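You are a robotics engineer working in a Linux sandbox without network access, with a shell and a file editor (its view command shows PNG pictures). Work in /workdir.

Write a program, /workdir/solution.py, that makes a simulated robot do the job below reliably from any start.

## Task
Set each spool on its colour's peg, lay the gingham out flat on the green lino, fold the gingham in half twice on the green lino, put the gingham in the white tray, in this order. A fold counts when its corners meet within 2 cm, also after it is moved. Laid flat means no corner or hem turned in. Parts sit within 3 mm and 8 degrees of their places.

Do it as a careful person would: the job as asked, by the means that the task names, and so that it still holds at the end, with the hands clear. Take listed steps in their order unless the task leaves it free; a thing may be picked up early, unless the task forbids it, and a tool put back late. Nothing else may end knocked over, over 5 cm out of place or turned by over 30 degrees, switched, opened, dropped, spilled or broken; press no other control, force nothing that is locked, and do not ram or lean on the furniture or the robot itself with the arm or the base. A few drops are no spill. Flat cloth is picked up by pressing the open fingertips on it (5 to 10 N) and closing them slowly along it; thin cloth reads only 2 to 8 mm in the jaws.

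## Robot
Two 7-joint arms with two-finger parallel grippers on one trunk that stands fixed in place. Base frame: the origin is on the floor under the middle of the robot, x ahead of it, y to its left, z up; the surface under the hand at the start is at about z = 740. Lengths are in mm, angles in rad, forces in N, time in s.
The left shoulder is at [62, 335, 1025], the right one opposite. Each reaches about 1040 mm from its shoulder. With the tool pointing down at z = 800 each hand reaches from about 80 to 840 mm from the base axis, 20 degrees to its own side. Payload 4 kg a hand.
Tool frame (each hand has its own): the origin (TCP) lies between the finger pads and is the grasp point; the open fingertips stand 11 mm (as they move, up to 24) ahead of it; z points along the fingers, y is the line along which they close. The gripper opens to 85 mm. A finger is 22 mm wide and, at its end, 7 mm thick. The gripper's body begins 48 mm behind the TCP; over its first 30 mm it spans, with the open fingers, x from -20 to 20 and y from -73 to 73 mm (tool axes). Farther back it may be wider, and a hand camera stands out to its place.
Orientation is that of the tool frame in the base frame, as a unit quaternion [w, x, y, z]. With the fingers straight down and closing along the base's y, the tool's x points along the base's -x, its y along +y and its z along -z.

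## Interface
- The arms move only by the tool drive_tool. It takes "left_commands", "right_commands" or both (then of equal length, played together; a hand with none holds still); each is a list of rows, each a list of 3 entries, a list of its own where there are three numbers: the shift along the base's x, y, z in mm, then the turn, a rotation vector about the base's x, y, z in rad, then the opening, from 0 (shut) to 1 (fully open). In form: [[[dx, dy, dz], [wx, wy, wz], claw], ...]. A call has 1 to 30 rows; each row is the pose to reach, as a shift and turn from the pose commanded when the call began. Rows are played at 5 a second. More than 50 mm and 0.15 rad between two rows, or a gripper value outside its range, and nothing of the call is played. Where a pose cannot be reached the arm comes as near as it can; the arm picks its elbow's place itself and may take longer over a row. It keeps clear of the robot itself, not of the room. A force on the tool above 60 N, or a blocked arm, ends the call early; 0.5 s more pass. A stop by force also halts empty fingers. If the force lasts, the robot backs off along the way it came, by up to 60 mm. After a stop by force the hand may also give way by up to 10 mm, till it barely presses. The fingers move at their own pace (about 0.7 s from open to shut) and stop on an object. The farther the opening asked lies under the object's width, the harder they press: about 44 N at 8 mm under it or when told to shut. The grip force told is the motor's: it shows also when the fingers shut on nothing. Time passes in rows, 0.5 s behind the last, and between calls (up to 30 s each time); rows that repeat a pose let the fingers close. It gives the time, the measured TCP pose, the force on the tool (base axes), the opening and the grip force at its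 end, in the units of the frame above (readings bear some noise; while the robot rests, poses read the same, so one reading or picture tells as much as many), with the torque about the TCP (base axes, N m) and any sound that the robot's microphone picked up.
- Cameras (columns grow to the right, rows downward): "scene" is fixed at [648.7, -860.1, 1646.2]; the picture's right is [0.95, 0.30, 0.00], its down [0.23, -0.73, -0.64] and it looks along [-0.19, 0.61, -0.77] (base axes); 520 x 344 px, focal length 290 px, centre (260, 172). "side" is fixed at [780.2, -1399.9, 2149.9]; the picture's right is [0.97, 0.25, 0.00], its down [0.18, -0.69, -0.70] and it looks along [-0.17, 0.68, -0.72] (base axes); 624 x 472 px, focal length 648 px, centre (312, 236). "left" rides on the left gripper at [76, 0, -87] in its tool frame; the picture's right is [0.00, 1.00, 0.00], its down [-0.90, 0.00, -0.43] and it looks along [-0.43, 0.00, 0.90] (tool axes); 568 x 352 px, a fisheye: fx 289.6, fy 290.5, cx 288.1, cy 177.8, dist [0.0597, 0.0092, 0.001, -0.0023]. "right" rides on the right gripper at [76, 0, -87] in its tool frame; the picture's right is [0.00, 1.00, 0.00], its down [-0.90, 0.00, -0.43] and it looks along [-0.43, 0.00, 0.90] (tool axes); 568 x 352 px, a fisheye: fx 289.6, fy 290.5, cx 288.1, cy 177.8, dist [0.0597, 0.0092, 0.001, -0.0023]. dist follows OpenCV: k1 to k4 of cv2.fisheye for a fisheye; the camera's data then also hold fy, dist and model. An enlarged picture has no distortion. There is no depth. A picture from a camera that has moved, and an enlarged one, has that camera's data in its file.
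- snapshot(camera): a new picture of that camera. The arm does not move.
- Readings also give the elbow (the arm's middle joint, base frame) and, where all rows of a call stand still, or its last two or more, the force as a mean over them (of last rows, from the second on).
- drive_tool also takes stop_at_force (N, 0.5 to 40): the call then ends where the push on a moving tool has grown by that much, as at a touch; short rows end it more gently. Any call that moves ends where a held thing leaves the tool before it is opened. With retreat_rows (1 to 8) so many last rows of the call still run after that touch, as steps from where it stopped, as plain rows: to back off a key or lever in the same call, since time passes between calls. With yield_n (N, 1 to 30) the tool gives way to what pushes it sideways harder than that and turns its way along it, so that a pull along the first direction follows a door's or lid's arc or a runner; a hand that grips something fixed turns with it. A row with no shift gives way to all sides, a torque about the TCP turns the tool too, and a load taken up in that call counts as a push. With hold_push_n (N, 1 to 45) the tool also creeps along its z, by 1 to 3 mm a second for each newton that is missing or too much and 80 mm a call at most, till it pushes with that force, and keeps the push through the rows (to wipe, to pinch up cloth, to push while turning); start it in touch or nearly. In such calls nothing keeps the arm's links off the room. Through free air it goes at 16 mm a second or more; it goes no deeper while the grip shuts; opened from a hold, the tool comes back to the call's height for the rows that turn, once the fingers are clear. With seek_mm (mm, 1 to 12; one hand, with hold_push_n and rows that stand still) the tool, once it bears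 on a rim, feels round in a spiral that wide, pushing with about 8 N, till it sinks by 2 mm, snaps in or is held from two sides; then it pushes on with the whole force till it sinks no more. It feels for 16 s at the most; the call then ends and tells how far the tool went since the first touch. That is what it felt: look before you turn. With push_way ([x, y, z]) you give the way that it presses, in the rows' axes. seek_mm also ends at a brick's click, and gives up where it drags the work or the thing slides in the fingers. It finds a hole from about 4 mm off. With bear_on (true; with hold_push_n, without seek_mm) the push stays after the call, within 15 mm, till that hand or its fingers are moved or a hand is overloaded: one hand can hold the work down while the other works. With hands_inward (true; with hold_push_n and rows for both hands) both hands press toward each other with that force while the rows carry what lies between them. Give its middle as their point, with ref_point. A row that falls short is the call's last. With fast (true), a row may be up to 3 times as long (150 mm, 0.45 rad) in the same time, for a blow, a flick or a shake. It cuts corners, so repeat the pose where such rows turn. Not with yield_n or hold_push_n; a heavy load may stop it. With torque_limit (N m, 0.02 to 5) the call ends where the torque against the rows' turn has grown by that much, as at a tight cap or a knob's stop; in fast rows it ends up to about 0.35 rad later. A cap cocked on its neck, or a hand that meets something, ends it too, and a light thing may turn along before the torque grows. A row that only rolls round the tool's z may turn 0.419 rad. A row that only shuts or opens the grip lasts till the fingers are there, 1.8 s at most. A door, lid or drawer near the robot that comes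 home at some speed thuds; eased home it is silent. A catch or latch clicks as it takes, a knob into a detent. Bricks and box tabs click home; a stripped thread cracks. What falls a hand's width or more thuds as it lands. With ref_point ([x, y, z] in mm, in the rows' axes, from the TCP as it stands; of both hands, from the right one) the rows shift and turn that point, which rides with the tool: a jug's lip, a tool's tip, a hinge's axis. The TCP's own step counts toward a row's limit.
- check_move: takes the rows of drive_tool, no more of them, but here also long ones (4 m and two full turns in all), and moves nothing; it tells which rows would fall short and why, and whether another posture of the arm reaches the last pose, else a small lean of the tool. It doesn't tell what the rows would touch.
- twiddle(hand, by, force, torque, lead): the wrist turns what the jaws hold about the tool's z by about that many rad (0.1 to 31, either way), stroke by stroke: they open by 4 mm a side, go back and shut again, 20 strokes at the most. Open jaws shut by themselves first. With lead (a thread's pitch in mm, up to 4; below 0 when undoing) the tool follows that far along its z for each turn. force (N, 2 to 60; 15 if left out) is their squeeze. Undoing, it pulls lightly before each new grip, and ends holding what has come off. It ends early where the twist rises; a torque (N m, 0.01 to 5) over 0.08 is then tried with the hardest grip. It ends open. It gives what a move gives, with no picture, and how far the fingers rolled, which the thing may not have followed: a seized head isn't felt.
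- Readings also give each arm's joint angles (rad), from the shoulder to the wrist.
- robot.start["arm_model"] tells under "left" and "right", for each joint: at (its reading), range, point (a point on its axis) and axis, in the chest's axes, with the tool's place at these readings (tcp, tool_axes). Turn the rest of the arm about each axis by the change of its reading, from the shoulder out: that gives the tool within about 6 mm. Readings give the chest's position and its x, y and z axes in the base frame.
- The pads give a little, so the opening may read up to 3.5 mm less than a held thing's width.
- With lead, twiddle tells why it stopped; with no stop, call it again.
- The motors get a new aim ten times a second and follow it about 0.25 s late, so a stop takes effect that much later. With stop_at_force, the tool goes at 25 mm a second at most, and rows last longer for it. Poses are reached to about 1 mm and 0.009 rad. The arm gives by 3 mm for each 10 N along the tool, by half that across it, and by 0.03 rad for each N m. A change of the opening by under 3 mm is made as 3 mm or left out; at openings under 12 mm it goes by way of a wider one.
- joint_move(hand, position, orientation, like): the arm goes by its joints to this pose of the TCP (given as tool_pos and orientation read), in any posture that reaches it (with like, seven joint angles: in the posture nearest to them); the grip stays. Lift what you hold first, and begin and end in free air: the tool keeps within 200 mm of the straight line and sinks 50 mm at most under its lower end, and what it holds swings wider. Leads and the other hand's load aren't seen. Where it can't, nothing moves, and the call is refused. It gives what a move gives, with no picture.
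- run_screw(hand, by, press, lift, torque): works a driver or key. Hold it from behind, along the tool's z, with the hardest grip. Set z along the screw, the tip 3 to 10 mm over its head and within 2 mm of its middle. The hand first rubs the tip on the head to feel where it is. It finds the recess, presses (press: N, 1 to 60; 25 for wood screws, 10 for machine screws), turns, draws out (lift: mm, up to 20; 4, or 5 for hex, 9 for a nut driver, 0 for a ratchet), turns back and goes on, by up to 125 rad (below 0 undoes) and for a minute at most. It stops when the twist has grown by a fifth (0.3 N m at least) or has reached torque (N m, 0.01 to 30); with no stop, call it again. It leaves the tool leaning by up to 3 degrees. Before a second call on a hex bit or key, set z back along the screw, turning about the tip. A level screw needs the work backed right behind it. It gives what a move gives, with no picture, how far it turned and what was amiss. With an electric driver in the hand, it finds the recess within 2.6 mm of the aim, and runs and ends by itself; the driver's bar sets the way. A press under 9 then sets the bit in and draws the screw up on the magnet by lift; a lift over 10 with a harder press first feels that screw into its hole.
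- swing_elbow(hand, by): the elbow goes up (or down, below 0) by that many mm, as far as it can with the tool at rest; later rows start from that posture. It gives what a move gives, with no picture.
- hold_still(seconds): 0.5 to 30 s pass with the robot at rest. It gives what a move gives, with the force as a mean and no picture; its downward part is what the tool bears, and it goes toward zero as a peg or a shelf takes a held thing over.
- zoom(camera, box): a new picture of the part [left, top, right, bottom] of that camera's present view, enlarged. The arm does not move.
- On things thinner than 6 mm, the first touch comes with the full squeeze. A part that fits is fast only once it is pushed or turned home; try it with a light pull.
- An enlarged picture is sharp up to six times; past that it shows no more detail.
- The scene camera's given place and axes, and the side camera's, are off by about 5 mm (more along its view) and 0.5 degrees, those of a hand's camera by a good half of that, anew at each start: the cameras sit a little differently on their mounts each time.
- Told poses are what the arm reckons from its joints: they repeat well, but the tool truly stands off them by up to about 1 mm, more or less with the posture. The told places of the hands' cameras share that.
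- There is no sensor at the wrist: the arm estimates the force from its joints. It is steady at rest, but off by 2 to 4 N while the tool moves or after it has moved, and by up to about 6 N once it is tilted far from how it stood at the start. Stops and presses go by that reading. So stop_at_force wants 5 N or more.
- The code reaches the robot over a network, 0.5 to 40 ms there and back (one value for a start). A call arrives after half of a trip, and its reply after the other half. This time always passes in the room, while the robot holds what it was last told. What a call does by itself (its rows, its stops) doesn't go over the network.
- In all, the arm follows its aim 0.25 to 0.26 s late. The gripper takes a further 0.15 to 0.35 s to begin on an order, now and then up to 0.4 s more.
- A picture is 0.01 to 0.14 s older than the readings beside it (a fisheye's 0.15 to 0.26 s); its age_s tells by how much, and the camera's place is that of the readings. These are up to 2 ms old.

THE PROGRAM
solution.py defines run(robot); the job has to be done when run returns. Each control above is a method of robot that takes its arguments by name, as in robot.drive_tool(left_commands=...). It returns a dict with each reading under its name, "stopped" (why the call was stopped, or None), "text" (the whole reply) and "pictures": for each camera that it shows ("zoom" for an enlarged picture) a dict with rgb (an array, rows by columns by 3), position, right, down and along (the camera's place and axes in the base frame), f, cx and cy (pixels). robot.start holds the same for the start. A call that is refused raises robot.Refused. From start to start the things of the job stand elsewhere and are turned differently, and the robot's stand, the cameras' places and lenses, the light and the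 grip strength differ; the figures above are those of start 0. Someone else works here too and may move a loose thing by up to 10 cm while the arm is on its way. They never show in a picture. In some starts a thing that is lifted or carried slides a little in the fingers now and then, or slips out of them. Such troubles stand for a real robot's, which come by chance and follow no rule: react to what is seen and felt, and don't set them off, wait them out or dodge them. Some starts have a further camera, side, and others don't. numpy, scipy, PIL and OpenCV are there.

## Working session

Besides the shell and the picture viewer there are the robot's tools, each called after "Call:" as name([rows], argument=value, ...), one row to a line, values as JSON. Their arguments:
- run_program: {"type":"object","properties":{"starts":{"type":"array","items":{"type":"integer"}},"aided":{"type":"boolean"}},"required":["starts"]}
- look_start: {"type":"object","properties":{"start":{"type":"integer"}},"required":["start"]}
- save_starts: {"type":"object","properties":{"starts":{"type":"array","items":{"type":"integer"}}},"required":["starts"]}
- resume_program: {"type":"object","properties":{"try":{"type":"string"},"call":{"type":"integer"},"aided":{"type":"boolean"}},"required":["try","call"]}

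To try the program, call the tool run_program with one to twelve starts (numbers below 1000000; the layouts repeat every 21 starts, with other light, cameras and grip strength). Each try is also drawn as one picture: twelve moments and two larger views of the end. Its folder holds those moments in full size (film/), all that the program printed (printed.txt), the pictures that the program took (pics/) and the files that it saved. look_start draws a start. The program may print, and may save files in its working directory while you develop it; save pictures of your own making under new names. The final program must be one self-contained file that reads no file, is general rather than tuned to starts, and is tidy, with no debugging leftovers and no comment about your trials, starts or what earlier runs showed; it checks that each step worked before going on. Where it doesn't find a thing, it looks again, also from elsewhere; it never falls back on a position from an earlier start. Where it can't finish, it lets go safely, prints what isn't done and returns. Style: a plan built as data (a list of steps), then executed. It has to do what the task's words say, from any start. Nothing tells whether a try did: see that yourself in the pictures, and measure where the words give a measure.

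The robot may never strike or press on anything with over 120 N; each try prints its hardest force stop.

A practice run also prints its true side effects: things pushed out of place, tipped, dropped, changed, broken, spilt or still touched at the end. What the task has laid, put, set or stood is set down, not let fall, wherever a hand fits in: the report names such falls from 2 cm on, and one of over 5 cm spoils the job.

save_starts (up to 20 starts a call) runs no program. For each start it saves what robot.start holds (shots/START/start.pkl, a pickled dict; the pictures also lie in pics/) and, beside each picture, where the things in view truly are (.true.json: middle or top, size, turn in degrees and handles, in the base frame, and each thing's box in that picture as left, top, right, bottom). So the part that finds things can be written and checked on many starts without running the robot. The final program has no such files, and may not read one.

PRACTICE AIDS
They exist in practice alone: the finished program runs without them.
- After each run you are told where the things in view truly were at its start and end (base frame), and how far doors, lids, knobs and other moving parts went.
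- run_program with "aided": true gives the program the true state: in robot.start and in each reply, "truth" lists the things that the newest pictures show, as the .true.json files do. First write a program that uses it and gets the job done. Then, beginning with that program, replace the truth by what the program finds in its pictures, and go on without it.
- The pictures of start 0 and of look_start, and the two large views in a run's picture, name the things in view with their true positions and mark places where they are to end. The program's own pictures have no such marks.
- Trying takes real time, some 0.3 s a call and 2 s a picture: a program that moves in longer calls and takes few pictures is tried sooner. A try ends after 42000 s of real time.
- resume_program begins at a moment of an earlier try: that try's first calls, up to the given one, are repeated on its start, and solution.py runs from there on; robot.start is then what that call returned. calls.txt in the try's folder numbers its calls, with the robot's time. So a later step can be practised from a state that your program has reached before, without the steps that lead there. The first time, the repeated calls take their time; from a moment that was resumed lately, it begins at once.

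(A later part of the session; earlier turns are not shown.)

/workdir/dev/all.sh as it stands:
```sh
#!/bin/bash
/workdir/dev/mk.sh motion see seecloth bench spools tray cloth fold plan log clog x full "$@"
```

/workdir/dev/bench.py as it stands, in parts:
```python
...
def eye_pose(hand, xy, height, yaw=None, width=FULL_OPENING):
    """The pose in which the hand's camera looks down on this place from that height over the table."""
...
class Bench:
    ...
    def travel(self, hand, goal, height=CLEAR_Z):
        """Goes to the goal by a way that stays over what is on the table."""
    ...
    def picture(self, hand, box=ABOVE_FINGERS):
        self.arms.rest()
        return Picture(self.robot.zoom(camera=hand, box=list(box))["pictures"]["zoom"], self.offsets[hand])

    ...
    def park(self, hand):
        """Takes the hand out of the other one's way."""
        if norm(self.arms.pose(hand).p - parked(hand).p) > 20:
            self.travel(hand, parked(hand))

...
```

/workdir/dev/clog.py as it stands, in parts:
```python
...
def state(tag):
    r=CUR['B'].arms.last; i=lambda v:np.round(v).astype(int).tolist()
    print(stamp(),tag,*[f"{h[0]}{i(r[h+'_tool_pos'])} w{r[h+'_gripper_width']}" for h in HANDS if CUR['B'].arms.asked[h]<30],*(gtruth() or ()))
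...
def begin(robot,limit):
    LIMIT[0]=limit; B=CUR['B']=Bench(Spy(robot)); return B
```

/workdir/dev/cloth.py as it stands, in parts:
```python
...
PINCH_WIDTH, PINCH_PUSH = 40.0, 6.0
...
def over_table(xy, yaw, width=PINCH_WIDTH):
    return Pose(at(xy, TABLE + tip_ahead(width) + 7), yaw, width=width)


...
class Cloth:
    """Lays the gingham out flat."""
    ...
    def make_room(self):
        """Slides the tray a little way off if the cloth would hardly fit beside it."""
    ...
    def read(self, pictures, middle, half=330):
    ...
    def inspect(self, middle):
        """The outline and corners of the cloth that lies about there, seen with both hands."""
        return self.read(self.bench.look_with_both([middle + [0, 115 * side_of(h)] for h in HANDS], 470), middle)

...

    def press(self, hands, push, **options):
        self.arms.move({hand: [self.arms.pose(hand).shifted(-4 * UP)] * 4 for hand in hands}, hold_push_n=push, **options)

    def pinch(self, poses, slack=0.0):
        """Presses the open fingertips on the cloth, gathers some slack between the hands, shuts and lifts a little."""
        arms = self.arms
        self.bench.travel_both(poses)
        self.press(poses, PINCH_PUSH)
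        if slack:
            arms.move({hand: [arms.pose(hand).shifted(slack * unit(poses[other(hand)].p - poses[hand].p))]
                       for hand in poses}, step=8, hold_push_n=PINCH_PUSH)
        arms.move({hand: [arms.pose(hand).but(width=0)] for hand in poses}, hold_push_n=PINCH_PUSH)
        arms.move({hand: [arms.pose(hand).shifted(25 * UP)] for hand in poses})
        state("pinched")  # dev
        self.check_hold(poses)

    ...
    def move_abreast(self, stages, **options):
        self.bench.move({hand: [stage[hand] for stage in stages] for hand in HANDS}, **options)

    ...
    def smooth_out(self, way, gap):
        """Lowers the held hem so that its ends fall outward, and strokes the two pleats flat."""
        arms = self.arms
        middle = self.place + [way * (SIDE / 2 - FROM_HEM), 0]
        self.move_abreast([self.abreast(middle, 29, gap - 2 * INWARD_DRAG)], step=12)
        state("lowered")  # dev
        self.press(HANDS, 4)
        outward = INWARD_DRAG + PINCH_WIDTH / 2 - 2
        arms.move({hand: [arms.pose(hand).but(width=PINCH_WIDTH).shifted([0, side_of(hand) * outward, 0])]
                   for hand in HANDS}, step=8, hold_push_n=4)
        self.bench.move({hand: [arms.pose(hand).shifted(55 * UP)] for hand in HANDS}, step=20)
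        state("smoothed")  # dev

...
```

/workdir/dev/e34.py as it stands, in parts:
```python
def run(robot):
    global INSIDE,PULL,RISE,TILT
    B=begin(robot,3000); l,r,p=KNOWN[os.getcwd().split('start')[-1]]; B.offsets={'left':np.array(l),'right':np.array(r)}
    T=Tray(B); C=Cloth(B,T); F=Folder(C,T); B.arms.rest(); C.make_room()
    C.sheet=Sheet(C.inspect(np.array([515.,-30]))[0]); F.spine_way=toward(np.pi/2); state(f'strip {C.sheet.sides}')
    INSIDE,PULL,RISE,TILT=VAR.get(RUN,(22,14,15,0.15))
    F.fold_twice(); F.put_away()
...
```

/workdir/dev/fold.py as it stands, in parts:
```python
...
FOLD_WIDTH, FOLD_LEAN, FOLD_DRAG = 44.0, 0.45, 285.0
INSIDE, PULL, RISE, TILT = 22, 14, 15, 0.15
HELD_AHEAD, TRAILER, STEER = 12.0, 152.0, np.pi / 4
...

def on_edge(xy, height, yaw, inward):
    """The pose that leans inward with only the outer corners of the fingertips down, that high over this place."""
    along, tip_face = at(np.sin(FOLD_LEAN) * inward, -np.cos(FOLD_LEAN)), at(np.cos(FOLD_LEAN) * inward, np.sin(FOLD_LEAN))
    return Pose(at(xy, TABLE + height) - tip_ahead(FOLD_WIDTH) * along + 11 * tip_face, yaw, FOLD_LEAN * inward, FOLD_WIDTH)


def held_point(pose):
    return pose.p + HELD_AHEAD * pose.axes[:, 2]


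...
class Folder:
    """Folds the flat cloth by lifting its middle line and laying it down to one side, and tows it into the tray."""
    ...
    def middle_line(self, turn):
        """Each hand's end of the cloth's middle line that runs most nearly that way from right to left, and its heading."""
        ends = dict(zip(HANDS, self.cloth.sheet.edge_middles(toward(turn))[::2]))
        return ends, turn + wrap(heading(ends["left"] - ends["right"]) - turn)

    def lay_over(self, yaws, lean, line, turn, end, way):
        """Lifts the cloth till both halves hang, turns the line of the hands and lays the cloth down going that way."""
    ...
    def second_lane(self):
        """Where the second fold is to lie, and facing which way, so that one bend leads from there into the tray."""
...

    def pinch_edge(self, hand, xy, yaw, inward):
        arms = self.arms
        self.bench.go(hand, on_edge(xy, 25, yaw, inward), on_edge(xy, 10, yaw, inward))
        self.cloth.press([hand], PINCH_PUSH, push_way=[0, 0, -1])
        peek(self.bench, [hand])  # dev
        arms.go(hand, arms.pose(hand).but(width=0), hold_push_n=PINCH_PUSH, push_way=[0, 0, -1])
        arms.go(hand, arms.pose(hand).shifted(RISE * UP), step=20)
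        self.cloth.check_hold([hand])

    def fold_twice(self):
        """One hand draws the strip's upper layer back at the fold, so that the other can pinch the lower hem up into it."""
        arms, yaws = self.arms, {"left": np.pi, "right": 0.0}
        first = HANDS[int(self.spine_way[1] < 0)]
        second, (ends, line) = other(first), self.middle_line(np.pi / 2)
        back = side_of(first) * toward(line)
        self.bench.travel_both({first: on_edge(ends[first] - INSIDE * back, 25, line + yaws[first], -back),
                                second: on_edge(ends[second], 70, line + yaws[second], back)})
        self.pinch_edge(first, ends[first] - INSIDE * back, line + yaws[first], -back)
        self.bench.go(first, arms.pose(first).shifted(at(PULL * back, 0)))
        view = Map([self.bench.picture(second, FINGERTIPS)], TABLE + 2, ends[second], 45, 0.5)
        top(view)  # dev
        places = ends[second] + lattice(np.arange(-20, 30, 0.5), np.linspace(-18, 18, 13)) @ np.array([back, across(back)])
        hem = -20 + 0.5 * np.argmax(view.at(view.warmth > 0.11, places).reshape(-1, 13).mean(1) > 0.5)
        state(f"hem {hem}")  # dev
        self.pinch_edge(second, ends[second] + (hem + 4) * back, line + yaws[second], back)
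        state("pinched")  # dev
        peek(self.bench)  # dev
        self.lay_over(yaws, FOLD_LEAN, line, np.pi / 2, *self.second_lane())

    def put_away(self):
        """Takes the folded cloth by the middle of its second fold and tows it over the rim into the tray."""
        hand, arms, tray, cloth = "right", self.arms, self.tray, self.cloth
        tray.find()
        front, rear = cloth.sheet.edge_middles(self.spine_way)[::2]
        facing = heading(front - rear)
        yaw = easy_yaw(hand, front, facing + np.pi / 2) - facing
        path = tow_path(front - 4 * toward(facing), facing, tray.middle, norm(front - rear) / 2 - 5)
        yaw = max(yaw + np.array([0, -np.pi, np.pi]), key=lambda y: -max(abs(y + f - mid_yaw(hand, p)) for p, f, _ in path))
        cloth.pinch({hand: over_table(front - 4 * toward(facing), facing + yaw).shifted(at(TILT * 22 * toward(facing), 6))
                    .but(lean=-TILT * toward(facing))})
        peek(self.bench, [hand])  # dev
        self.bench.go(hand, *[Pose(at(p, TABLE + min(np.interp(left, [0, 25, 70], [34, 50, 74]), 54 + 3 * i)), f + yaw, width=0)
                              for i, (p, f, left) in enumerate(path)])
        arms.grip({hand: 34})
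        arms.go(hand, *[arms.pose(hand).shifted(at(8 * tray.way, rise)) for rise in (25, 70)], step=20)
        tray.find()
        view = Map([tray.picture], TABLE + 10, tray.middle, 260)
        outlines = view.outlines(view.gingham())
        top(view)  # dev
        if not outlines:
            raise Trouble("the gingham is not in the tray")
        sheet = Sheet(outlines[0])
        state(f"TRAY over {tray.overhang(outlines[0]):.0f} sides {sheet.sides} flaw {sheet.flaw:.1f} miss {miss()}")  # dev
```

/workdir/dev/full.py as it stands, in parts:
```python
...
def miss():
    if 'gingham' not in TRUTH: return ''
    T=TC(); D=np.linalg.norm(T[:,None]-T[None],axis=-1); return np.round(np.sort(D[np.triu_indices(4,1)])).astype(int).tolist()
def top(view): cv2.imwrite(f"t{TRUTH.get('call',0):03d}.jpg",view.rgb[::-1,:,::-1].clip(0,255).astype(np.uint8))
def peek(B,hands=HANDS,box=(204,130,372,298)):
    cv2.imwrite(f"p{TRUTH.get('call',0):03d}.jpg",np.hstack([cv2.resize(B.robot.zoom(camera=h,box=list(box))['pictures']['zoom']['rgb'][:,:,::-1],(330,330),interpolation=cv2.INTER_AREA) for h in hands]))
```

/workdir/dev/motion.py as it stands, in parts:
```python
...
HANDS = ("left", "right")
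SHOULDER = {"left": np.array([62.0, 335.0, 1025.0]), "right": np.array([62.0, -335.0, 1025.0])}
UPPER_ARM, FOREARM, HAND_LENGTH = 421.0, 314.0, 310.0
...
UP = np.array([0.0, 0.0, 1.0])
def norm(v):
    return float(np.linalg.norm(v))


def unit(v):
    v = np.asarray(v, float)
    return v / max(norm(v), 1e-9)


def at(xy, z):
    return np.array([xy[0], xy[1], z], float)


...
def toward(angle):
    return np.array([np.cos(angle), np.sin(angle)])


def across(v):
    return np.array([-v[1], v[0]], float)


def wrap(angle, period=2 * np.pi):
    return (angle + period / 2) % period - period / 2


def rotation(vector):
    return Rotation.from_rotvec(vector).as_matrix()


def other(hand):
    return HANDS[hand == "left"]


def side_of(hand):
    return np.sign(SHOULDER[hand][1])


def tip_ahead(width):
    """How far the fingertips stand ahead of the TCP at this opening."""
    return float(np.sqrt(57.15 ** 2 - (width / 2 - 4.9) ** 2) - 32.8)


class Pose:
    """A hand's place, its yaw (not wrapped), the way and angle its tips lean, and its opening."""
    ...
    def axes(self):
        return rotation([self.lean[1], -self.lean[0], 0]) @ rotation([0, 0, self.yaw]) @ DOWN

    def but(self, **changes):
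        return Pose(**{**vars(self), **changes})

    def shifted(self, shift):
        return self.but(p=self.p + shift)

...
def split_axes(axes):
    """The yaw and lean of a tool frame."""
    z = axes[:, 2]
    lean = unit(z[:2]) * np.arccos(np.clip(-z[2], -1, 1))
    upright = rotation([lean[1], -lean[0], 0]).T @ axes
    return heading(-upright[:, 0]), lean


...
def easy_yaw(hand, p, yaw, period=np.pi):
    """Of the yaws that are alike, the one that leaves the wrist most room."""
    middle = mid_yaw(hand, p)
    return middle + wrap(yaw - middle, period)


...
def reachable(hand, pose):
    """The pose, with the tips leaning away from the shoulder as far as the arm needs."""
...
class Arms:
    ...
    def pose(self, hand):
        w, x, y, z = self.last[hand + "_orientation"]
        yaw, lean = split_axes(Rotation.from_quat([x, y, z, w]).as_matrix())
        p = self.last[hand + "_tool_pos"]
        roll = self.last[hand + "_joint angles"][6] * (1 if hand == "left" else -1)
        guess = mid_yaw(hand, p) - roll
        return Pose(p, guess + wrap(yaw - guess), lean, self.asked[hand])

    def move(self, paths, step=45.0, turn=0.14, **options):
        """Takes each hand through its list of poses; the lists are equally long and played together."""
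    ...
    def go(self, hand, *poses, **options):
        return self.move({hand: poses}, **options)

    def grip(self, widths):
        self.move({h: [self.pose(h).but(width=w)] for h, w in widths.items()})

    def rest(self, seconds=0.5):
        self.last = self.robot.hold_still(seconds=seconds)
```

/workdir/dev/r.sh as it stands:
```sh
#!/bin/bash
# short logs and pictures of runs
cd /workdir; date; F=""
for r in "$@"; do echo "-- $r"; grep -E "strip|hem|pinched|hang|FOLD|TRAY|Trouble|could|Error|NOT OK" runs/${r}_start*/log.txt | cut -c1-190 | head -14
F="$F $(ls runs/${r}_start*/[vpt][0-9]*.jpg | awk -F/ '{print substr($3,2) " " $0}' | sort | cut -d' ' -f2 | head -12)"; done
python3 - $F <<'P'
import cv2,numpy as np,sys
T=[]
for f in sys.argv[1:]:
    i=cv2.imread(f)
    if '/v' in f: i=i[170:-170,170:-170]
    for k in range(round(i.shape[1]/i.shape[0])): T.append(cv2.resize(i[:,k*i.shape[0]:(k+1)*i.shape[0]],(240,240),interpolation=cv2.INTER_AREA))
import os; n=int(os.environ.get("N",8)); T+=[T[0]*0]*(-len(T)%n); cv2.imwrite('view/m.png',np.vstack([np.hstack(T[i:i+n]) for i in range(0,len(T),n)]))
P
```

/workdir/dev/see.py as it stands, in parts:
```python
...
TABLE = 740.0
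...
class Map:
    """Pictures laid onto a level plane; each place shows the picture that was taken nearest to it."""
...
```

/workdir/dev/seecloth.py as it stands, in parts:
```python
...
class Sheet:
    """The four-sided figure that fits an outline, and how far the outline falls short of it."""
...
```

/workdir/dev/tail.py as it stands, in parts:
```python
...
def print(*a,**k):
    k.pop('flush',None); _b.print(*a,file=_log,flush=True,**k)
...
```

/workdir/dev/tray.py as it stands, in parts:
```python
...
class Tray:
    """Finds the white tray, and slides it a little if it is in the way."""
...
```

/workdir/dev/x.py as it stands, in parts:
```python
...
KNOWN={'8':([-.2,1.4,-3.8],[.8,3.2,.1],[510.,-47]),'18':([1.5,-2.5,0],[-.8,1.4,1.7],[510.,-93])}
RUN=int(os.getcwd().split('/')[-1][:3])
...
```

```bash
cd /workdir && for f in log clog x full tail noS e34 e35; do echo "## $f"; cat dev/$f.py; done; cat dev/mk.sh
```

```text
## log

import time, pickle
np.set_printoptions(precision=1,suppress=True,linewidth=170)
TRUTH={}; LIMIT=[1e9]
class Spy:
    def __init__(self,robot): self.r=robot; self.start=robot.start; self.Refused=robot.Refused; self.n=0; self.keep(robot.start)
    def keep(self,r):
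        for t in r.get('truth') or []: TRUTH[t['name']]=t
        if 'clock' in r: TRUTH['clock']=r['clock']
        return r
    def __getattr__(self,k):
        f=getattr(self.r,k)
        def g(**kw):
            if TRUTH.get('clock',0)>LIMIT[0]: raise SystemExit
            self.n+=1; TRUTH['call']=self.n; return self.keep(f(**kw))
        return g
def stamp(): return f"[{TRUTH.get('call',0)} t{TRUTH.get('clock',0):.0f}]"
def note(S,spool,grasp,room):
    T=[(norm(np.array(t['centre'][:2])-spool.xy),n,t) for n,t in TRUTH.items() if 'spool' in n]
    tr=''
    if T: _,n,t=min(T); tr=f"{n[:5]} T{t['tilt']} z{t['centre'][2]} err{spool.xy-t['centre'][:2]}"
    print(stamp(),'spool',spool.xy,None if spool.axis is None else round(np.degrees(heading(spool.axis))),tr,grasp.use,'yaw',round(grasp.pose.yaw,2),'lean',grasp.lean,'w',grasp.width,'room',round(room,1))
_move=Arms.move
def _m(self,paths,**kw):
    ok=_move(self,paths,**kw)
    if not ok and not ('stop_at_force' in kw and self.last['stopped'] and 'as much as' in self.last['stopped']):
        print(stamp(),'  NOT OK',{h:(np.round(p[-1].p),round(p[-1].yaw,2),np.round(p[-1].lean,2),np.round(self.pose(h).p),round(self.pose(h).yaw,2),self.last[h+'_joint angles']) for h,p in paths.items()},str(self.last['stopped'])[:160],[l[:200] for l in self.last['text'].split('\n') if not l.startswith(('left_','right_','chest','clock')) and 'joints allow' not in l][:2])
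    return ok
Arms.move=_m
## clog

def gtruth():
    g=TRUTH.get('gingham')
    return (np.round(g['own_corners']).astype(int).tolist(),g['lies_open']) if g else None
SHOWN=[0]; CUR={}
def show(view,outline,corners,tag=''):
    im=np.ascontiguousarray(view.rgb[:,:,::-1].clip(0,255).astype(np.uint8)); px=lambda p:tuple(np.round((np.array(p[:2])-view.origin)/view.grain).astype(int).tolist())
    cv2.polylines(im,[np.round((outline-view.origin)/view.grain).astype(np.int32)],True,(255,0,0),1)
    g=gtruth()
    for t in g[0] if g else []: cv2.circle(im,px(t),6,(255,0,255),2)
    im=np.ascontiguousarray(im[::-1])
    for c in corners:
        if c.quality>0.04:
            x,y=px(c.xy-24*unit(c.hems[0].along+c.hems[1].along)); cv2.putText(im,'%d'%(100*c.quality),(x-12,len(im)-y+6),0,0.75,(0,255,255),2)
    SHOWN[0]+=1; big=len(im)>280
    cv2.imwrite(f"{'v' if big else 'c'}{TRUTH.get('call',0):03d}.jpg",im)
    print(stamp(),'see' if big else ' close',[(np.round(c.xy).astype(int).tolist(),round(float(c.quality),2))+((round(min(norm(c.xy-t[:2]) for t in g[0])),) if g else ()) for c in corners[:4 if big else 1] if c.quality>0.04],g[1] if g and big else '')
def state(tag):
    r=CUR['B'].arms.last; i=lambda v:np.round(v).astype(int).tolist()
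    print(stamp(),tag,*[f"{h[0]}{i(r[h+'_tool_pos'])} w{r[h+'_gripper_width']}" for h in HANDS if CUR['B'].arms.asked[h]<30],*(gtruth() or ()))
FINE=[0]
def ENOUGH(): return FINE[0]>=0
def begin(robot,limit):
    LIMIT[0]=limit; B=CUR['B']=Bench(Spy(robot)); return B
## x
import os
def TC(): return np.array(TRUTH['gingham']['own_corners'],float)
KNOWN={'8':([-.2,1.4,-3.8],[.8,3.2,.1],[510.,-47]),'18':([1.5,-2.5,0],[-.8,1.4,1.7],[510.,-93])}
RUN=int(os.getcwd().split('/')[-1][:3])
def start(robot):
    B=begin(robot,2000); l,r,p=KNOWN[os.getcwd().split('start')[-1].split('_')[0]]; B.offsets={'left':np.array(l),'right':np.array(r)}
    C=Cloth(B); C.place=np.array(p); C.far_end=780; return B,C,B.arms
PICS=[]
def peek(B,hands=HANDS,box=(204,130,372,298)):
    for h in hands:
        PICS.append(cv2.resize(B.robot.zoom(camera=h,box=list(box))['pictures']['zoom']['rgb'][:,:,::-1],(330,330),interpolation=cv2.INTER_AREA))
def wide(B,xy,half=230,cam='side'):
    s=B.robot.start['pictures'].get(cam) or SIDECAM
    d=np.array(xy,float)-s['position']; u=np.array([d@s['right'],d@s['down']])/(d@s['along'])*s['f']+[s['cx'],s['cy']]; r=half*s['f']/(d@s['along'])
    PICS.append(cv2.resize(B.robot.zoom(camera=cam,box=[int(v) for v in (*(u-r),*(u+r))])['pictures']['zoom']['rgb'][:,:,::-1],(330,330),interpolation=cv2.INTER_AREA))
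def top(view): PICS.append(cv2.resize(np.ascontiguousarray(view.rgb[::-1,:,::-1].clip(0,255).astype(np.uint8)),(330,330),interpolation=cv2.INTER_AREA))
def dump(cols=5):
    P=PICS+[np.zeros_like(PICS[0])]*(-len(PICS)%cols)
    cv2.imwrite('peek.jpg',np.vstack([np.hstack(P[i:i+cols]) for i in range(0,len(P),cols)]))
def miss():
    T=TC(); D=np.linalg.norm(T[:,None]-T[None],axis=-1); return np.round(np.sort(D[np.triu_indices(4,1)])).astype(int).tolist()
## full

SKIP=()
def dev_plan(robot,plan):
    B=CUR['B']=plan[0].act.__self__; B.robot=B.arms.robot=Spy(robot); LIMIT[0]=1500
    return [s for i,s in enumerate(plan) if i not in SKIP]
def miss():
    if 'gingham' not in TRUTH: return ''
    T=TC(); D=np.linalg.norm(T[:,None]-T[None],axis=-1); return np.round(np.sort(D[np.triu_indices(4,1)])).astype(int).tolist()
def top(view): cv2.imwrite(f"t{TRUTH.get('call',0):03d}.jpg",view.rgb[::-1,:,::-1].clip(0,255).astype(np.uint8))
def peek(B,hands=HANDS,box=(204,130,372,298)):
    cv2.imwrite(f"p{TRUTH.get('call',0):03d}.jpg",np.hstack([cv2.resize(B.robot.zoom(camera=h,box=list(box))['pictures']['zoom']['rgb'][:,:,::-1],(330,330),interpolation=cv2.INTER_AREA) for h in hands]))
## tail

import builtins as _b, traceback as _tb
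_log=open('log.txt','w')
def print(*a,**k):
    k.pop('flush',None); _b.print(*a,file=_log,flush=True,**k)
_run=run
def run(robot):
    try: _run(robot)
    except SystemExit: print('ABORT')
    except Exception: print(_tb.format_exc()); _b.print('EXC')
## noS
SKIP=(1,7)
## e34
def run(robot):
    global INSIDE,PULL,RISE,TILT
    B=begin(robot,3000); l,r,p=KNOWN[os.getcwd().split('start')[-1]]; B.offsets={'left':np.array(l),'right':np.array(r)}
    T=Tray(B); C=Cloth(B,T); F=Folder(C,T); B.arms.rest(); C.make_room()
    C.sheet=Sheet(C.inspect(np.array([515.,-30]))[0]); F.spine_way=toward(np.pi/2); state(f'strip {C.sheet.sides}')
    INSIDE,PULL,RISE,TILT=VAR.get(RUN,(22,14,15,0.15))
    F.fold_twice(); F.put_away()
VAR={}
## e35
def run(robot):
    global FOLD_LEAN,FOLD_WIDTH
    B=begin(robot,3000); A=B.arms; C=Cloth(B,None); A.rest(); h='right'
    W,FOLD_LEAN,push,W2={68:(28,0.0,6,44),69:(28,0.45,6,44),70:(34,0.0,10,56),71:(22,0.0,10,36)}[RUN]
    inward=np.array([0,1.]); xy=np.array([512.5,-117+(6 if FOLD_LEAN else -2)])
    for w in (W,W2):
        FOLD_WIDTH=w; P=lambda z:on_edge(xy,z,np.pi/2,inward)
        if w==W: B.travel(h,P(10))
        else: A.go(h,P(9).but(width=0),step=12); A.go(h,P(9)); A.rest(); peek(B,[h])
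        C.press([h],push,push_way=[0,0,-1]); peek(B,[h])
        A.go(h,A.pose(h).but(width=0),hold_push_n=push,push_way=[0,0,-1]); state('pinched')
        A.go(h,A.pose(h).shifted(30*UP),step=20); peek(B,[h]); state('hang')
    for _ in range(3): peek(B,[h]) if 0 else 0
#!/bin/bash
cd /workdir; f=""; for n in "$@"; do f="$f dev/$n.py"; done
cat $f dev/tail.py > solution.py && python3 -m py_compile solution.py && date
```

```bash
cd /workdir && cp dev/fold.py dev/fold_v2.py && python3 - <<'P'
import re
s=open('dev/fold.py').read()
a=s.index("    def pinch_edge"); b=s.index("    def put_away")
s=s[:a]+'''    def fold_twice(self):
        """Lifts the strip by the middles of its long edges, with a pinch so narrow that it takes both layers."""
        yaws = {"left": np.pi, "right": 0.0}
        ends, line = self.middle_line(np.pi / 2)
        self.cloth.pinch({hand: on_edge(ends[hand], line + yaws[hand], -side_of(hand) * toward(line)) for hand in HANDS})
        peek(self.bench)  # dev
        self.lay_over(yaws, FOLD_LEAN, line, np.pi / 2, *self.second_lane())

'''+s[b:]
a=s.index("def on_edge"); b=s.index("def held_point")
s=s[:a]+'''def on_edge(xy, yaw, inward):
    """The pose that leans inward, with the outer corners of the fingertips just over the cloth's edge at this place."""
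    along, tip_face = at(np.sin(FOLD_LEAN) * inward, -np.cos(FOLD_LEAN)), at(np.cos(FOLD_LEAN) * inward, np.sin(FOLD_LEAN))
    corner = at(xy + INSIDE * inward, TABLE + 10)
    return Pose(corner - tip_ahead(NARROW_PINCH) * along + 11 * tip_face, yaw, FOLD_LEAN * inward, NARROW_PINCH)


'''+s[b:]
s=s.replace("INSIDE, PULL, RISE, TILT = 22, 14, 15, 0.15","NARROW_PINCH, INSIDE, TILT = 31.0, 6.0, 0.15")
open('dev/fold.py','w').write(s)
s=open('dev/cloth.py').read()
s=s.replace('''    def press(self, hands, push, **options):
        self.arms.move({hand: [self.arms.pose(hand).shifted(-4 * UP)] * 4 for hand in hands}, hold_push_n=push, **options)
''','''    def bear(self, paths, push):
        """Takes the hands through these poses while they press down."""
        self.arms.move(paths, step=8, hold_push_n=push, push_way=[0, 0, -1])

    def press(self, hands, push):
        self.bear({hand: [self.arms.pose(hand).shifted(-4 * UP)] * 4 for hand in hands}, push)
''')
s=s.replace('''            arms.move({hand: [arms.pose(hand).shifted(slack * unit(poses[other(hand)].p - poses[hand].p))]
                       for hand in poses}, step=8, hold_push_n=PINCH_PUSH)
        arms.move({hand: [arms.pose(hand).but(width=0)] for hand in poses}, hold_push_n=PINCH_PUSH)
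''','''            self.bear({hand: [arms.pose(hand).shifted(slack * unit(poses[other(hand)].p - poses[hand].p))]
                       for hand in poses}, PINCH_PUSH)
        self.bear({hand: [arms.pose(hand).but(width=0)] for hand in poses}, PINCH_PUSH)
''')
s=s.replace('''        arms.move({hand: [arms.pose(hand).but(width=PINCH_WIDTH).shifted([0, side_of(hand) * outward, 0])]
                   for hand in HANDS}, step=8, hold_push_n=4)
''','''        self.bear({hand: [arms.pose(hand).but(width=PINCH_WIDTH).shifted([0, side_of(hand) * outward, 0])]
                   for hand in HANDS}, 4)
''')
open('dev/cloth.py','w').write(s)
open('dev/e34.py','w').write('''def run(robot):
    global INSIDE,NARROW_PINCH,TILT
    B=begin(robot,3000); l,r,p=KNOWN[os.getcwd().split('start')[-1]]; B.offsets={'left':np.array(l),'right':np.array(r)}
    T=Tray(B); C=Cloth(B,T); F=Folder(C,T); B.arms.rest(); C.make_room()
    C.sheet=Sheet(C.inspect(np.array([515.,-30]))[0]); F.spine_way=toward(np.pi/2); state(f'strip {C.sheet.sides}')
    INSIDE,NARROW_PINCH,TILT=VAR.get(RUN,(6,31,0.15))
    F.fold_twice(); F.put_away()
VAR={}
''')
P
dev/all.sh e34
```

```text
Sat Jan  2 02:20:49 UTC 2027
```

Call:
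resume_program(try="066_start8", call=164, aided=true)

```text
start 8: the program ran to its end; ended at 439 s after 53 calls; force stops 0; side effects: none; picture: runs/072_start8/film.png
truly, at the start (base frame, mm): red linen spool middle [493.0, 207.0, 769.0], turned -90.0 degrees; green linen spool middle [641.0, 231.0, 769.0], turned -14.0 degrees; blue linen spool middle [373.0, 207.0, 769.0], turned -90.0 degrees; yellow linen spool middle [433.0, 207.0, 769.0], turned -90.0 degrees; black linen spool middle [553.0, 207.0, 769.0], turned -90.0 degrees; gingham middle [778.0, 235.0, 759.0], its own corners [[781.0, 200.0, 742.0], [794.0, 108.0, 756.0], [798.0, 100.0, 763.0], [672.0, 289.0, 741.0]], 27% lying open; green lino top [590.0, -85.0, 740.0], turned -90.0 degrees; fabric tray top [476.0, -430.0, 744.0], turned -73.0 degrees; thread stand middle [493.0, 295.0, 772.0], turned -90.0 degrees; thread board middle [493.0, 255.0, 744.0], turned -90.0 degrees; white tray middle [476.0, -430.0, 755.0], turned -73.0 degrees; yellow painting t-shirt middle [766.0, -410.0, 775.0], its own corners (two of the hem, then the upper outer ends) [[847.0, -415.0, 742.0], [771.0, -433.0, 741.0], [750.0, -312.0, 741.0], [827.0, -483.0, 743.0]], the middle of its top edge [674.0, -357.0, 742.0], 17% lying open
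truly, at the end (base frame, mm): red linen spool middle [493.0, 207.0, 769.0], turned -90.0 degrees; green linen spool middle [672.0, 236.0, 754.0], turned -90.0 degrees; blue linen spool middle [373.0, 207.0, 769.0], turned -90.0 degrees; yellow linen spool middle [433.0, 207.0, 769.0], turned -90.0 degrees; black linen spool middle [553.0, 207.0, 769.0], turned -90.0 degrees; gingham middle [481.0, -438.0, 748.0], its own corners [[542.0, -330.0, 746.0], [547.0, -336.0, 745.0], [540.0, -328.0, 750.0], [538.0, -330.0, 748.0]], 26% lying open; green lino top [590.0, -85.0, 740.0], turned -90.0 degrees; fabric tray top [476.0, -430.0, 744.0], turned -73.0 degrees; white tray middle [476.0, -430.0, 755.0], turned -73.0 degrees; thread stand middle [493.0, 295.0, 772.0], turned -90.0 degrees; thread board middle [493.0, 255.0, 744.0], turned -90.0 degrees; wing nut middle [627.0, -620.0, 751.0], turned -10.0 degrees; black collar middle [595.0, -665.0, 746.0], turned -90.0 degrees; yellow painting t-shirt middle [766.0, -410.0, 775.0], its own corners (two of the hem, then the upper outer ends) [[847.0, -415.0, 742.0], [771.0, -433.0, 741.0], [750.0, -312.0, 741.0], [827.0, -483.0, 743.0]], the middle of its top edge [674.0, -357.0, 742.0], 17% lying open
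```

Call:
resume_program(try="060_start8", call=132, aided=true)

```text
start 8: the program ran to its end; ended at 369 s after 53 calls; force stops 0; side effects: none; picture: runs/073_start8/film.png
truly, at the start (base frame, mm): red linen spool middle [493.0, 207.0, 769.0], turned -90.0 degrees; green linen spool middle [641.0, 231.0, 769.0], turned -14.0 degrees; blue linen spool middle [373.0, 207.0, 769.0], turned -90.0 degrees; yellow linen spool middle [433.0, 207.0, 769.0], turned -90.0 degrees; black linen spool middle [553.0, 207.0, 769.0], turned -90.0 degrees; gingham middle [778.0, 235.0, 759.0], its own corners [[781.0, 200.0, 742.0], [794.0, 108.0, 756.0], [798.0, 100.0, 763.0], [672.0, 289.0, 741.0]], 27% lying open; green lino top [590.0, -85.0, 740.0], turned -90.0 degrees; fabric tray top [476.0, -430.0, 744.0], turned -73.0 degrees; thread stand middle [493.0, 295.0, 772.0], turned -90.0 degrees; thread board middle [493.0, 255.0, 744.0], turned -90.0 degrees; white tray middle [476.0, -430.0, 755.0], turned -73.0 degrees; yellow painting t-shirt middle [766.0, -410.0, 775.0], its own corners (two of the hem, then the upper outer ends) [[847.0, -415.0, 742.0], [771.0, -433.0, 741.0], [750.0, -312.0, 741.0], [827.0, -483.0, 743.0]], the middle of its top edge [674.0, -357.0, 742.0], 17% lying open
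truly, at the end (base frame, mm): red linen spool middle [493.0, 207.0, 769.0], turned -90.0 degrees; green linen spool middle [672.0, 236.0, 754.0], turned -90.0 degrees; blue linen spool middle [373.0, 207.0, 769.0], turned -90.0 degrees; yellow linen spool middle [433.0, 207.0, 769.0], turned -90.0 degrees; black linen spool middle [553.0, 207.0, 769.0], turned -90.0 degrees; gingham middle [481.0, -437.0, 748.0], its own corners [[543.0, -329.0, 746.0], [550.0, -338.0, 745.0], [540.0, -327.0, 749.0], [538.0, -329.0, 748.0]], 26% lying open; green lino top [590.0, -85.0, 740.0], turned -90.0 degrees; fabric tray top [476.0, -430.0, 744.0], turned -73.0 degrees; white tray middle [476.0, -430.0, 755.0], turned -73.0 degrees; thread stand middle [493.0, 295.0, 772.0], turned -90.0 degrees; thread board middle [493.0, 255.0, 744.0], turned -90.0 degrees; wing nut middle [627.0, -620.0, 751.0], turned -10.0 degrees; black collar middle [595.0, -665.0, 746.0], turned -90.0 degrees; yellow painting t-shirt middle [766.0, -410.0, 775.0], its own corners (two of the hem, then the upper outer ends) [[847.0, -415.0, 742.0], [771.0, -433.0, 741.0], [750.0, -312.0, 741.0], [827.0, -483.0, 743.0]], the middle of its top edge [674.0, -357.0, 742.0], 17% lying open
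```

```bash
cd /workdir && N=6 dev/r.sh 072 073
```

```text
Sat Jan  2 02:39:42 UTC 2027
-- 072
[20 t372] strip [383.7 177.9 379.8 175.3] [[323, -115, 741], [325, -118, 744], [702, -116, 742], [699, -111, 741]] 0.51
[24 t387] pinched l[510, 52, 789] w4.4 r[514, -113, 790] w3.2 [[342, -118, 741], [344, -122, 744], [685, -117, 742], [684, -111, 741]] 0.46
[29 t393] hang l[723, 146, 978] w4.4 r[723, -21, 978] w3.2 [[724, -23, 774], [722, -25, 782], [752, -25, 780], [728, -19, 777]] 0.06
[37 t409] FOLD deeper [4.6 0.4] broader [-1.6  6.7] flaw 6.9 miss [4, 5, 6, 15, 20, 21] [[611, -26, 741], [597, -32, 741], [616, -25, 743], [615, -22, 741]] 0.25
[45 t425] pinched r[425, 61, 788] w4.0 [[600, -26, 741], [586, -32, 741], [602, -24, 744], [602, -22, 742]] 0.24
[53 t439] TRAY over 39 sides [219.3 234.9 233.4 246.1] flaw 26.5 miss [3, 4, 5, 8, 11, 12] [[542, -330, 746], [547, -336, 745], [540, -328, 750], [538, -330, 748]] 0.26
-- 073
[20 t307] strip [383.7 176.6 379.4 175.3] [[334, -109, 741], [336, -113, 744], [712, -110, 742], [708, -106, 741]] 0.5
[24 t318] pinched l[520, 57, 789] w3.2 r[525, -106, 790] w2.8 [[353, -113, 741], [355, -116, 744], [696, -109, 742], [695, -104, 741]] 0.46
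[29 t324] hang l[723, 146, 976] w3.2 r[723, -20, 977] w2.8 [[717, -23, 773], [716, -27, 783], [750, -24, 779], [719, -17, 778]] 0.05
[37 t339] FOLD deeper [4.  0.6] broader [0.  9.7] flaw 9.7 miss [4, 6, 8, 18, 23, 25] [[614, -26, 741], [598, -34, 741], [621, -24, 743], [618, -22, 741]] 0.26
[45 t355] pinched r[429, 59, 788] w4.0 [[605, -25, 741], [589, -33, 741], [607, -22, 744], [607, -20, 741]] 0.24
[53 t369] TRAY over 7 sides [218.8 235.7 233.8 236.8] flaw 19.8 miss [3, 5, 5, 11, 15, 15] [[543, -329, 746], [550, -338, 745], [540, -327, 749], [538, -329, 748]] 0.26
```

View /workdir/view/m.png

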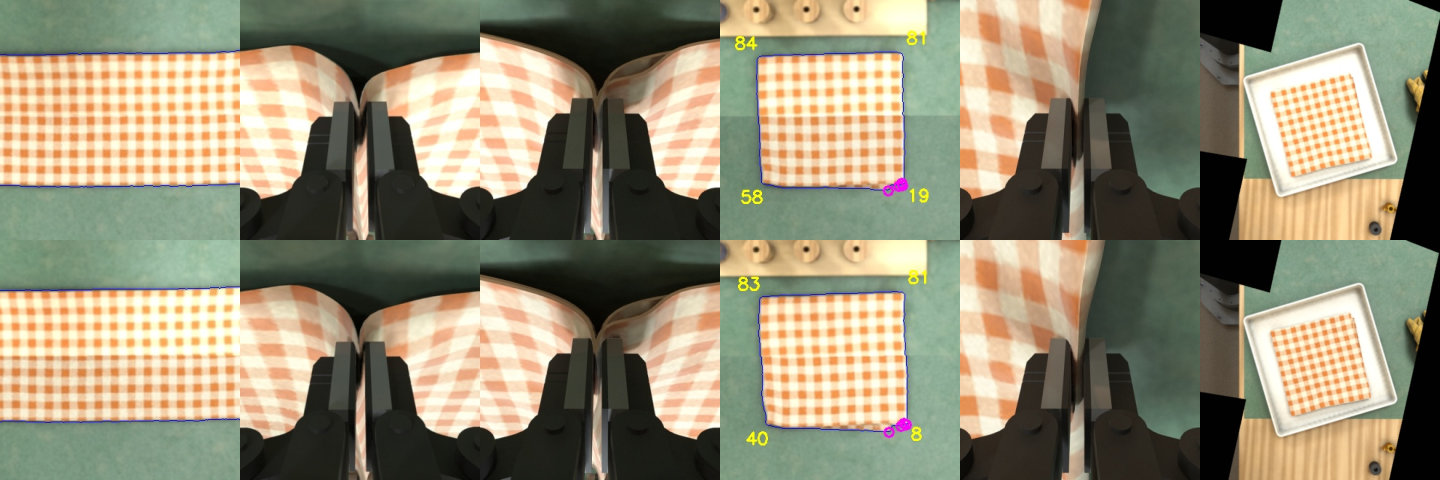

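View /workdir/runs/072_start8/film.png

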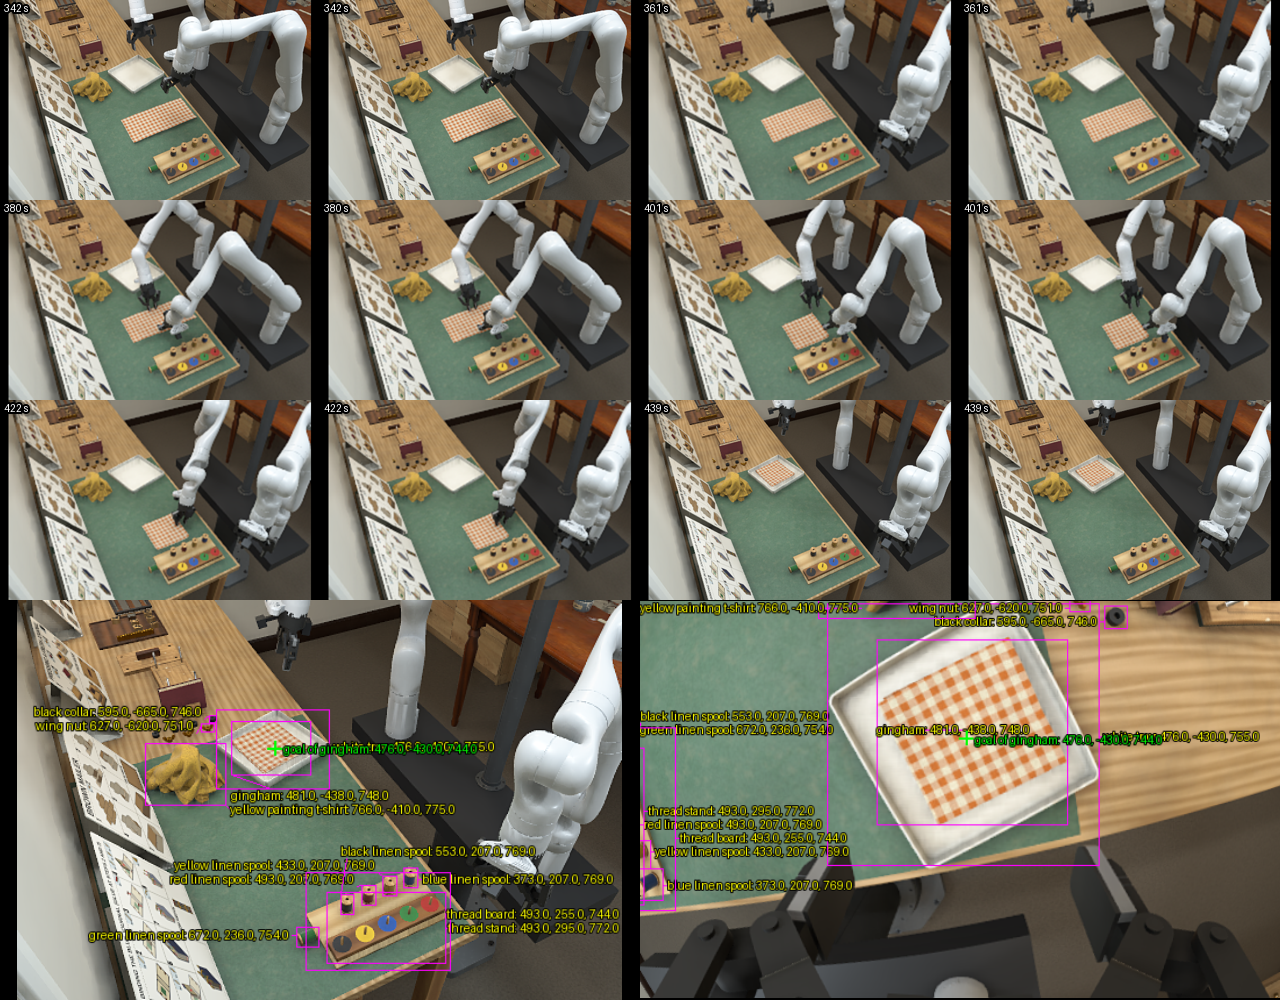

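```bash
cd /workdir
sed -n '186,217p' runs/072_start8/calls.txt | cut -c1-110
```

```text
186 380.4 s drive_tool
187 385.9 s drive_tool
188 386.7 s drive_tool
189 386.7 s zoom
190 386.7 s zoom
191 388.7 s drive_tool
192 391.6 s drive_tool
193 393.1 s hold_still
194 397.1 s drive_tool
195 399.2 s drive_tool
196 400.5 s drive_tool
197 406.6 s drive_tool
198 407.7 s hold_still
199 407.7 s zoom
200 408.7 s hold_still
201 408.7 s zoom
202 412.7 s drive_tool
203 416.5 s drive_tool
204 417.5 s hold_still
205 417.5 s zoom
206 421.9 s drive_tool
207 423.2 s drive_tool
208 424.7 s drive_tool
209 425.4 s drive_tool
210 425.4 s zoom
211 432.0 s drive_tool
212 433.1 s drive_tool
213 434.2 s drive_tool
214 435.8 s drive_tool
215 438.2 s drive_tool
216 439.2 s hold_still
217 439.3 s zoom
```

```bash
cd /workdir && cat > dev/e36.py <<'E'
def run(robot):
    B=begin(robot,3000); l,r,p=KNOWN[os.getcwd().split('start')[-1]]; B.offsets={'left':np.array(l),'right':np.array(r)}
    A=B.arms; T=Tray(B); C=Cloth(B,T); F=Folder(C,T); A.rest()
    P0={h:A.pose(h) for h in HANDS}; H0={h:held_point(P0[h]) for h in HANDS}; hangs=184; way=toward(np.pi); x0=H0['right'][0]
    yaws={"left": np.pi, "right": 0.0}
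    def stage(back,height,tilt,drag=285):
        out={}
        for h in HANDS:
            outward=side_of(h)*toward(np.pi/2); place=at([x0-drag+back,H0[h][1]],TABLE+height)
            pose=reachable(h,Pose(place+HELD_AHEAD*UP,np.pi/2+yaws[h],-FOLD_LEAN*outward,0))
            for t in np.linspace(tilt,0,20) if tilt else ():
                yaw,lean=split_axes(rotation(t*at(across(way),0))@Pose((0,0,0),np.pi/2+yaws[h],-FOLD_LEAN*outward).axes)
                trial=Pose(place,pose.yaw+wrap(yaw-pose.yaw),lean,0); trial=trial.shifted(place-held_point(trial))
                if norm(trial.p-HAND_LENGTH*trial.axes[:,2]-SHOULDER[h])>275: pose=trial; print(h,'tilt',round(t,2),lean); break
            out[h]=pose.shifted(place-held_point(pose))
        return out
    def look(tag):
        B.travel('right',eye_pose('right',np.array([470,0.]),260,np.pi)); pic=B.picture('right'); top(Map([pic],TABLE+5,np.array([490,50.]),130,0.7)); state(f'FOLD {tag} {miss()}')
    tilt={75:0.8}.get(RUN,0); drag=240 if tilt else 285
    C.move_abreast([stage(b,h,tilt*t,drag) for b,h,t in ((drag,hangs+6,0),(drag-105,hangs-27,0.5),(30,38,1),(0,19,1))],step=25)
    state(f'FOLD laid {miss()}'); peek(B)
    A.grip({h:34 for h in HANDS}); state(f'FOLD open {miss()}'); peek(B)
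    if RUN==76:
        C.press(HANDS,3); state(f'FOLD pressed {miss()}'); C.bear({h:[A.pose(h).shifted(at(25*way,0))] for h in HANDS},3); state(f'FOLD stroked {miss()}')
    A.move({h:[A.pose(h).shifted(at(10*way,rise)) for rise in (25,60)] for h in HANDS},step=20); state(f'FOLD lifted {miss()}')
    if RUN==74:
        B.park('left'); h='right'; front=np.array([x0-285-10,(H0['left'][1]+H0['right'][1])/2]); facing=np.pi; yaw=easy_yaw(h,front,facing+np.pi/2)
        C.pinch({h:over_table(front-4*toward(facing),yaw).shifted(at(TILT*22*toward(facing),6)).but(lean=-TILT*toward(facing))})
        for k in range(4):
            A.go(h,Pose(at(front+way*(15+15*k),TABLE+45-5*k),yaw,width=0)); state(f'FOLD drag {miss()}')
        A.grip({h:34}); A.go(h,*[A.pose(h).shifted(at(8*way,rise)) for rise in (25,70)],step=20); state(f'FOLD released {miss()}')
E
dev/all.sh e36
```

```text
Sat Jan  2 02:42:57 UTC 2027
```

Call:
resume_program(try="072_start8", call=193, aided=true)

```text
start 8: the program ran to its end; ended at 419 s after 19 calls; force stops 0; side effects: none; picture: runs/074_start8/film.png
truly, at the start (base frame, mm): red linen spool middle [493.0, 207.0, 769.0], turned -90.0 degrees; green linen spool middle [641.0, 231.0, 769.0], turned -14.0 degrees; blue linen spool middle [373.0, 207.0, 769.0], turned -90.0 degrees; yellow linen spool middle [433.0, 207.0, 769.0], turned -90.0 degrees; black linen spool middle [553.0, 207.0, 769.0], turned -90.0 degrees; gingham middle [778.0, 235.0, 759.0], its own corners [[781.0, 200.0, 742.0], [794.0, 108.0, 756.0], [798.0, 100.0, 763.0], [672.0, 289.0, 741.0]], 27% lying open; green lino top [590.0, -85.0, 740.0], turned -90.0 degrees; fabric tray top [476.0, -430.0, 744.0], turned -73.0 degrees; thread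 stand middle [493.0, 295.0, 772.0], turned -90.0 degrees; thread board middle [493.0, 255.0, 744.0], turned -90.0 degrees; white tray middle [476.0, -430.0, 755.0], turned -73.0 degrees; yellow painting t-shirt middle [766.0, -410.0, 775.0], its own corners (two of the hem, then the upper outer ends) [[847.0, -415.0, 742.0], [771.0, -433.0, 741.0], [750.0, -312.0, 741.0], [827.0, -483.0, 743.0]], the middle of its top edge [674.0, -357.0, 742.0], 17% lying open
truly, at the end (base frame, mm): red linen spool middle [493.0, 207.0, 769.0], turned -90.0 degrees; green linen spool middle [672.0, 236.0, 754.0], turned -90.0 degrees; blue linen spool middle [373.0, 207.0, 769.0], turned -90.0 degrees; yellow linen spool middle [433.0, 207.0, 769.0], turned -90.0 degrees; black linen spool middle [553.0, 207.0, 769.0], turned -90.0 degrees; gingham middle [450.0, 55.0, 744.0], its own corners [[547.0, -24.0, 742.0], [537.0, -30.0, 741.0], [531.0, -34.0, 746.0], [546.0, -22.0, 744.0]], 26% lying open; green lino top [590.0, -85.0, 740.0], turned -90.0 degrees; fabric tray top [476.0, -430.0, 744.0], turned -73.0 degrees; thread board middle [493.0, 255.0, 744.0], turned -90.0 degrees; thread stand middle [493.0, 295.0, 772.0], turned -90.0 degrees
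```

Call:
resume_program(try="072_start8", call=193, aided=true)

```text
start 8: the program ran to its end; ended at 402 s after 8 calls; force stops 0; side effects: none; picture: runs/075_start8/film.png
truly, at the start (base frame, mm): red linen spool middle [493.0, 207.0, 769.0], turned -90.0 degrees; green linen spool middle [641.0, 231.0, 769.0], turned -14.0 degrees; blue linen spool middle [373.0, 207.0, 769.0], turned -90.0 degrees; yellow linen spool middle [433.0, 207.0, 769.0], turned -90.0 degrees; black linen spool middle [553.0, 207.0, 769.0], turned -90.0 degrees; gingham middle [778.0, 235.0, 759.0], its own corners [[781.0, 200.0, 742.0], [794.0, 108.0, 756.0], [798.0, 100.0, 763.0], [672.0, 289.0, 741.0]], 27% lying open; green lino top [590.0, -85.0, 740.0], turned -90.0 degrees; fabric tray top [476.0, -430.0, 744.0], turned -73.0 degrees; thread stand middle [493.0, 295.0, 772.0], turned -90.0 degrees; thread board middle [493.0, 255.0, 744.0], turned -90.0 degrees; white tray middle [476.0, -430.0, 755.0], turned -73.0 degrees; yellow painting t-shirt middle [766.0, -410.0, 775.0], its own corners (two of the hem, then the upper outer ends) [[847.0, -415.0, 742.0], [771.0, -433.0, 741.0], [750.0, -312.0, 741.0], [827.0, -483.0, 743.0]], the middle of its top edge [674.0, -357.0, 742.0], 17% lying open
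truly, at the end (base frame, mm): red linen spool middle [493.0, 207.0, 769.0], turned -90.0 degrees; green linen spool middle [672.0, 236.0, 754.0], turned -90.0 degrees; blue linen spool middle [373.0, 207.0, 769.0], turned -90.0 degrees; yellow linen spool middle [433.0, 207.0, 769.0], turned -90.0 degrees; black linen spool middle [553.0, 207.0, 769.0], turned -90.0 degrees; gingham middle [579.0, 61.0, 744.0], its own corners [[676.0, -19.0, 741.0], [663.0, -25.0, 741.0], [669.0, -25.0, 746.0], [676.0, -15.0, 743.0]], 27% lying open; green lino top [590.0, -85.0, 740.0], turned -90.0 degrees; fabric tray top [476.0, -430.0, 744.0], turned -73.0 degrees; thread board middle [493.0, 255.0, 744.0], turned -90.0 degrees; thread stand middle [493.0, 295.0, 772.0], turned -90.0 degrees; white tray middle [476.0, -430.0, 755.0], turned -73.0 degrees
```

Call:
resume_program(try="072_start8", call=193, aided=true)

```text
start 8: the program ran to its end; ended at 404 s after 10 calls; force stops 0; side effects: none; picture: runs/076_start8/film.png
truly, at the start (base frame, mm): red linen spool middle [493.0, 207.0, 769.0], turned -90.0 degrees; green linen spool middle [641.0, 231.0, 769.0], turned -14.0 degrees; blue linen spool middle [373.0, 207.0, 769.0], turned -90.0 degrees; yellow linen spool middle [433.0, 207.0, 769.0], turned -90.0 degrees; black linen spool middle [553.0, 207.0, 769.0], turned -90.0 degrees; gingham middle [778.0, 235.0, 759.0], its own corners [[781.0, 200.0, 742.0], [794.0, 108.0, 756.0], [798.0, 100.0, 763.0], [672.0, 289.0, 741.0]], 27% lying open; green lino top [590.0, -85.0, 740.0], turned -90.0 degrees; fabric tray top [476.0, -430.0, 744.0], turned -73.0 degrees; thread stand middle [493.0, 295.0, 772.0], turned -90.0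 degrees; thread board middle [493.0, 255.0, 744.0], turned -90.0 degrees; white tray middle [476.0, -430.0, 755.0], turned -73.0 degrees; yellow painting t-shirt middle [766.0, -410.0, 775.0], its own corners (two of the hem, then the upper outer ends) [[847.0, -415.0, 742.0], [771.0, -433.0, 741.0], [750.0, -312.0, 741.0], [827.0, -483.0, 743.0]], the middle of its top edge [674.0, -357.0, 742.0], 17% lying open
truly, at the end (base frame, mm): red linen spool middle [493.0, 207.0, 769.0], turned -90.0 degrees; green linen spool middle [672.0, 236.0, 754.0], turned -90.0 degrees; blue linen spool middle [373.0, 207.0, 769.0], turned -90.0 degrees; yellow linen spool middle [433.0, 207.0, 769.0], turned -90.0 degrees; black linen spool middle [553.0, 207.0, 769.0], turned -90.0 degrees; gingham middle [503.0, 61.0, 744.0], its own corners [[601.0, -15.0, 742.0], [592.0, -20.0, 741.0], [600.0, -17.0, 745.0], [601.0, -12.0, 744.0]], 26% lying open; green lino top [590.0, -85.0, 740.0], turned -90.0 degrees; fabric tray top [476.0, -430.0, 744.0], turned -73.0 degrees; thread board middle [493.0, 255.0, 744.0], turned -90.0 degrees; thread stand middle [493.0, 295.0, 772.0], turned -90.0 degrees; white tray middle [476.0, -430.0, 755.0], turned -73.0 degrees
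```

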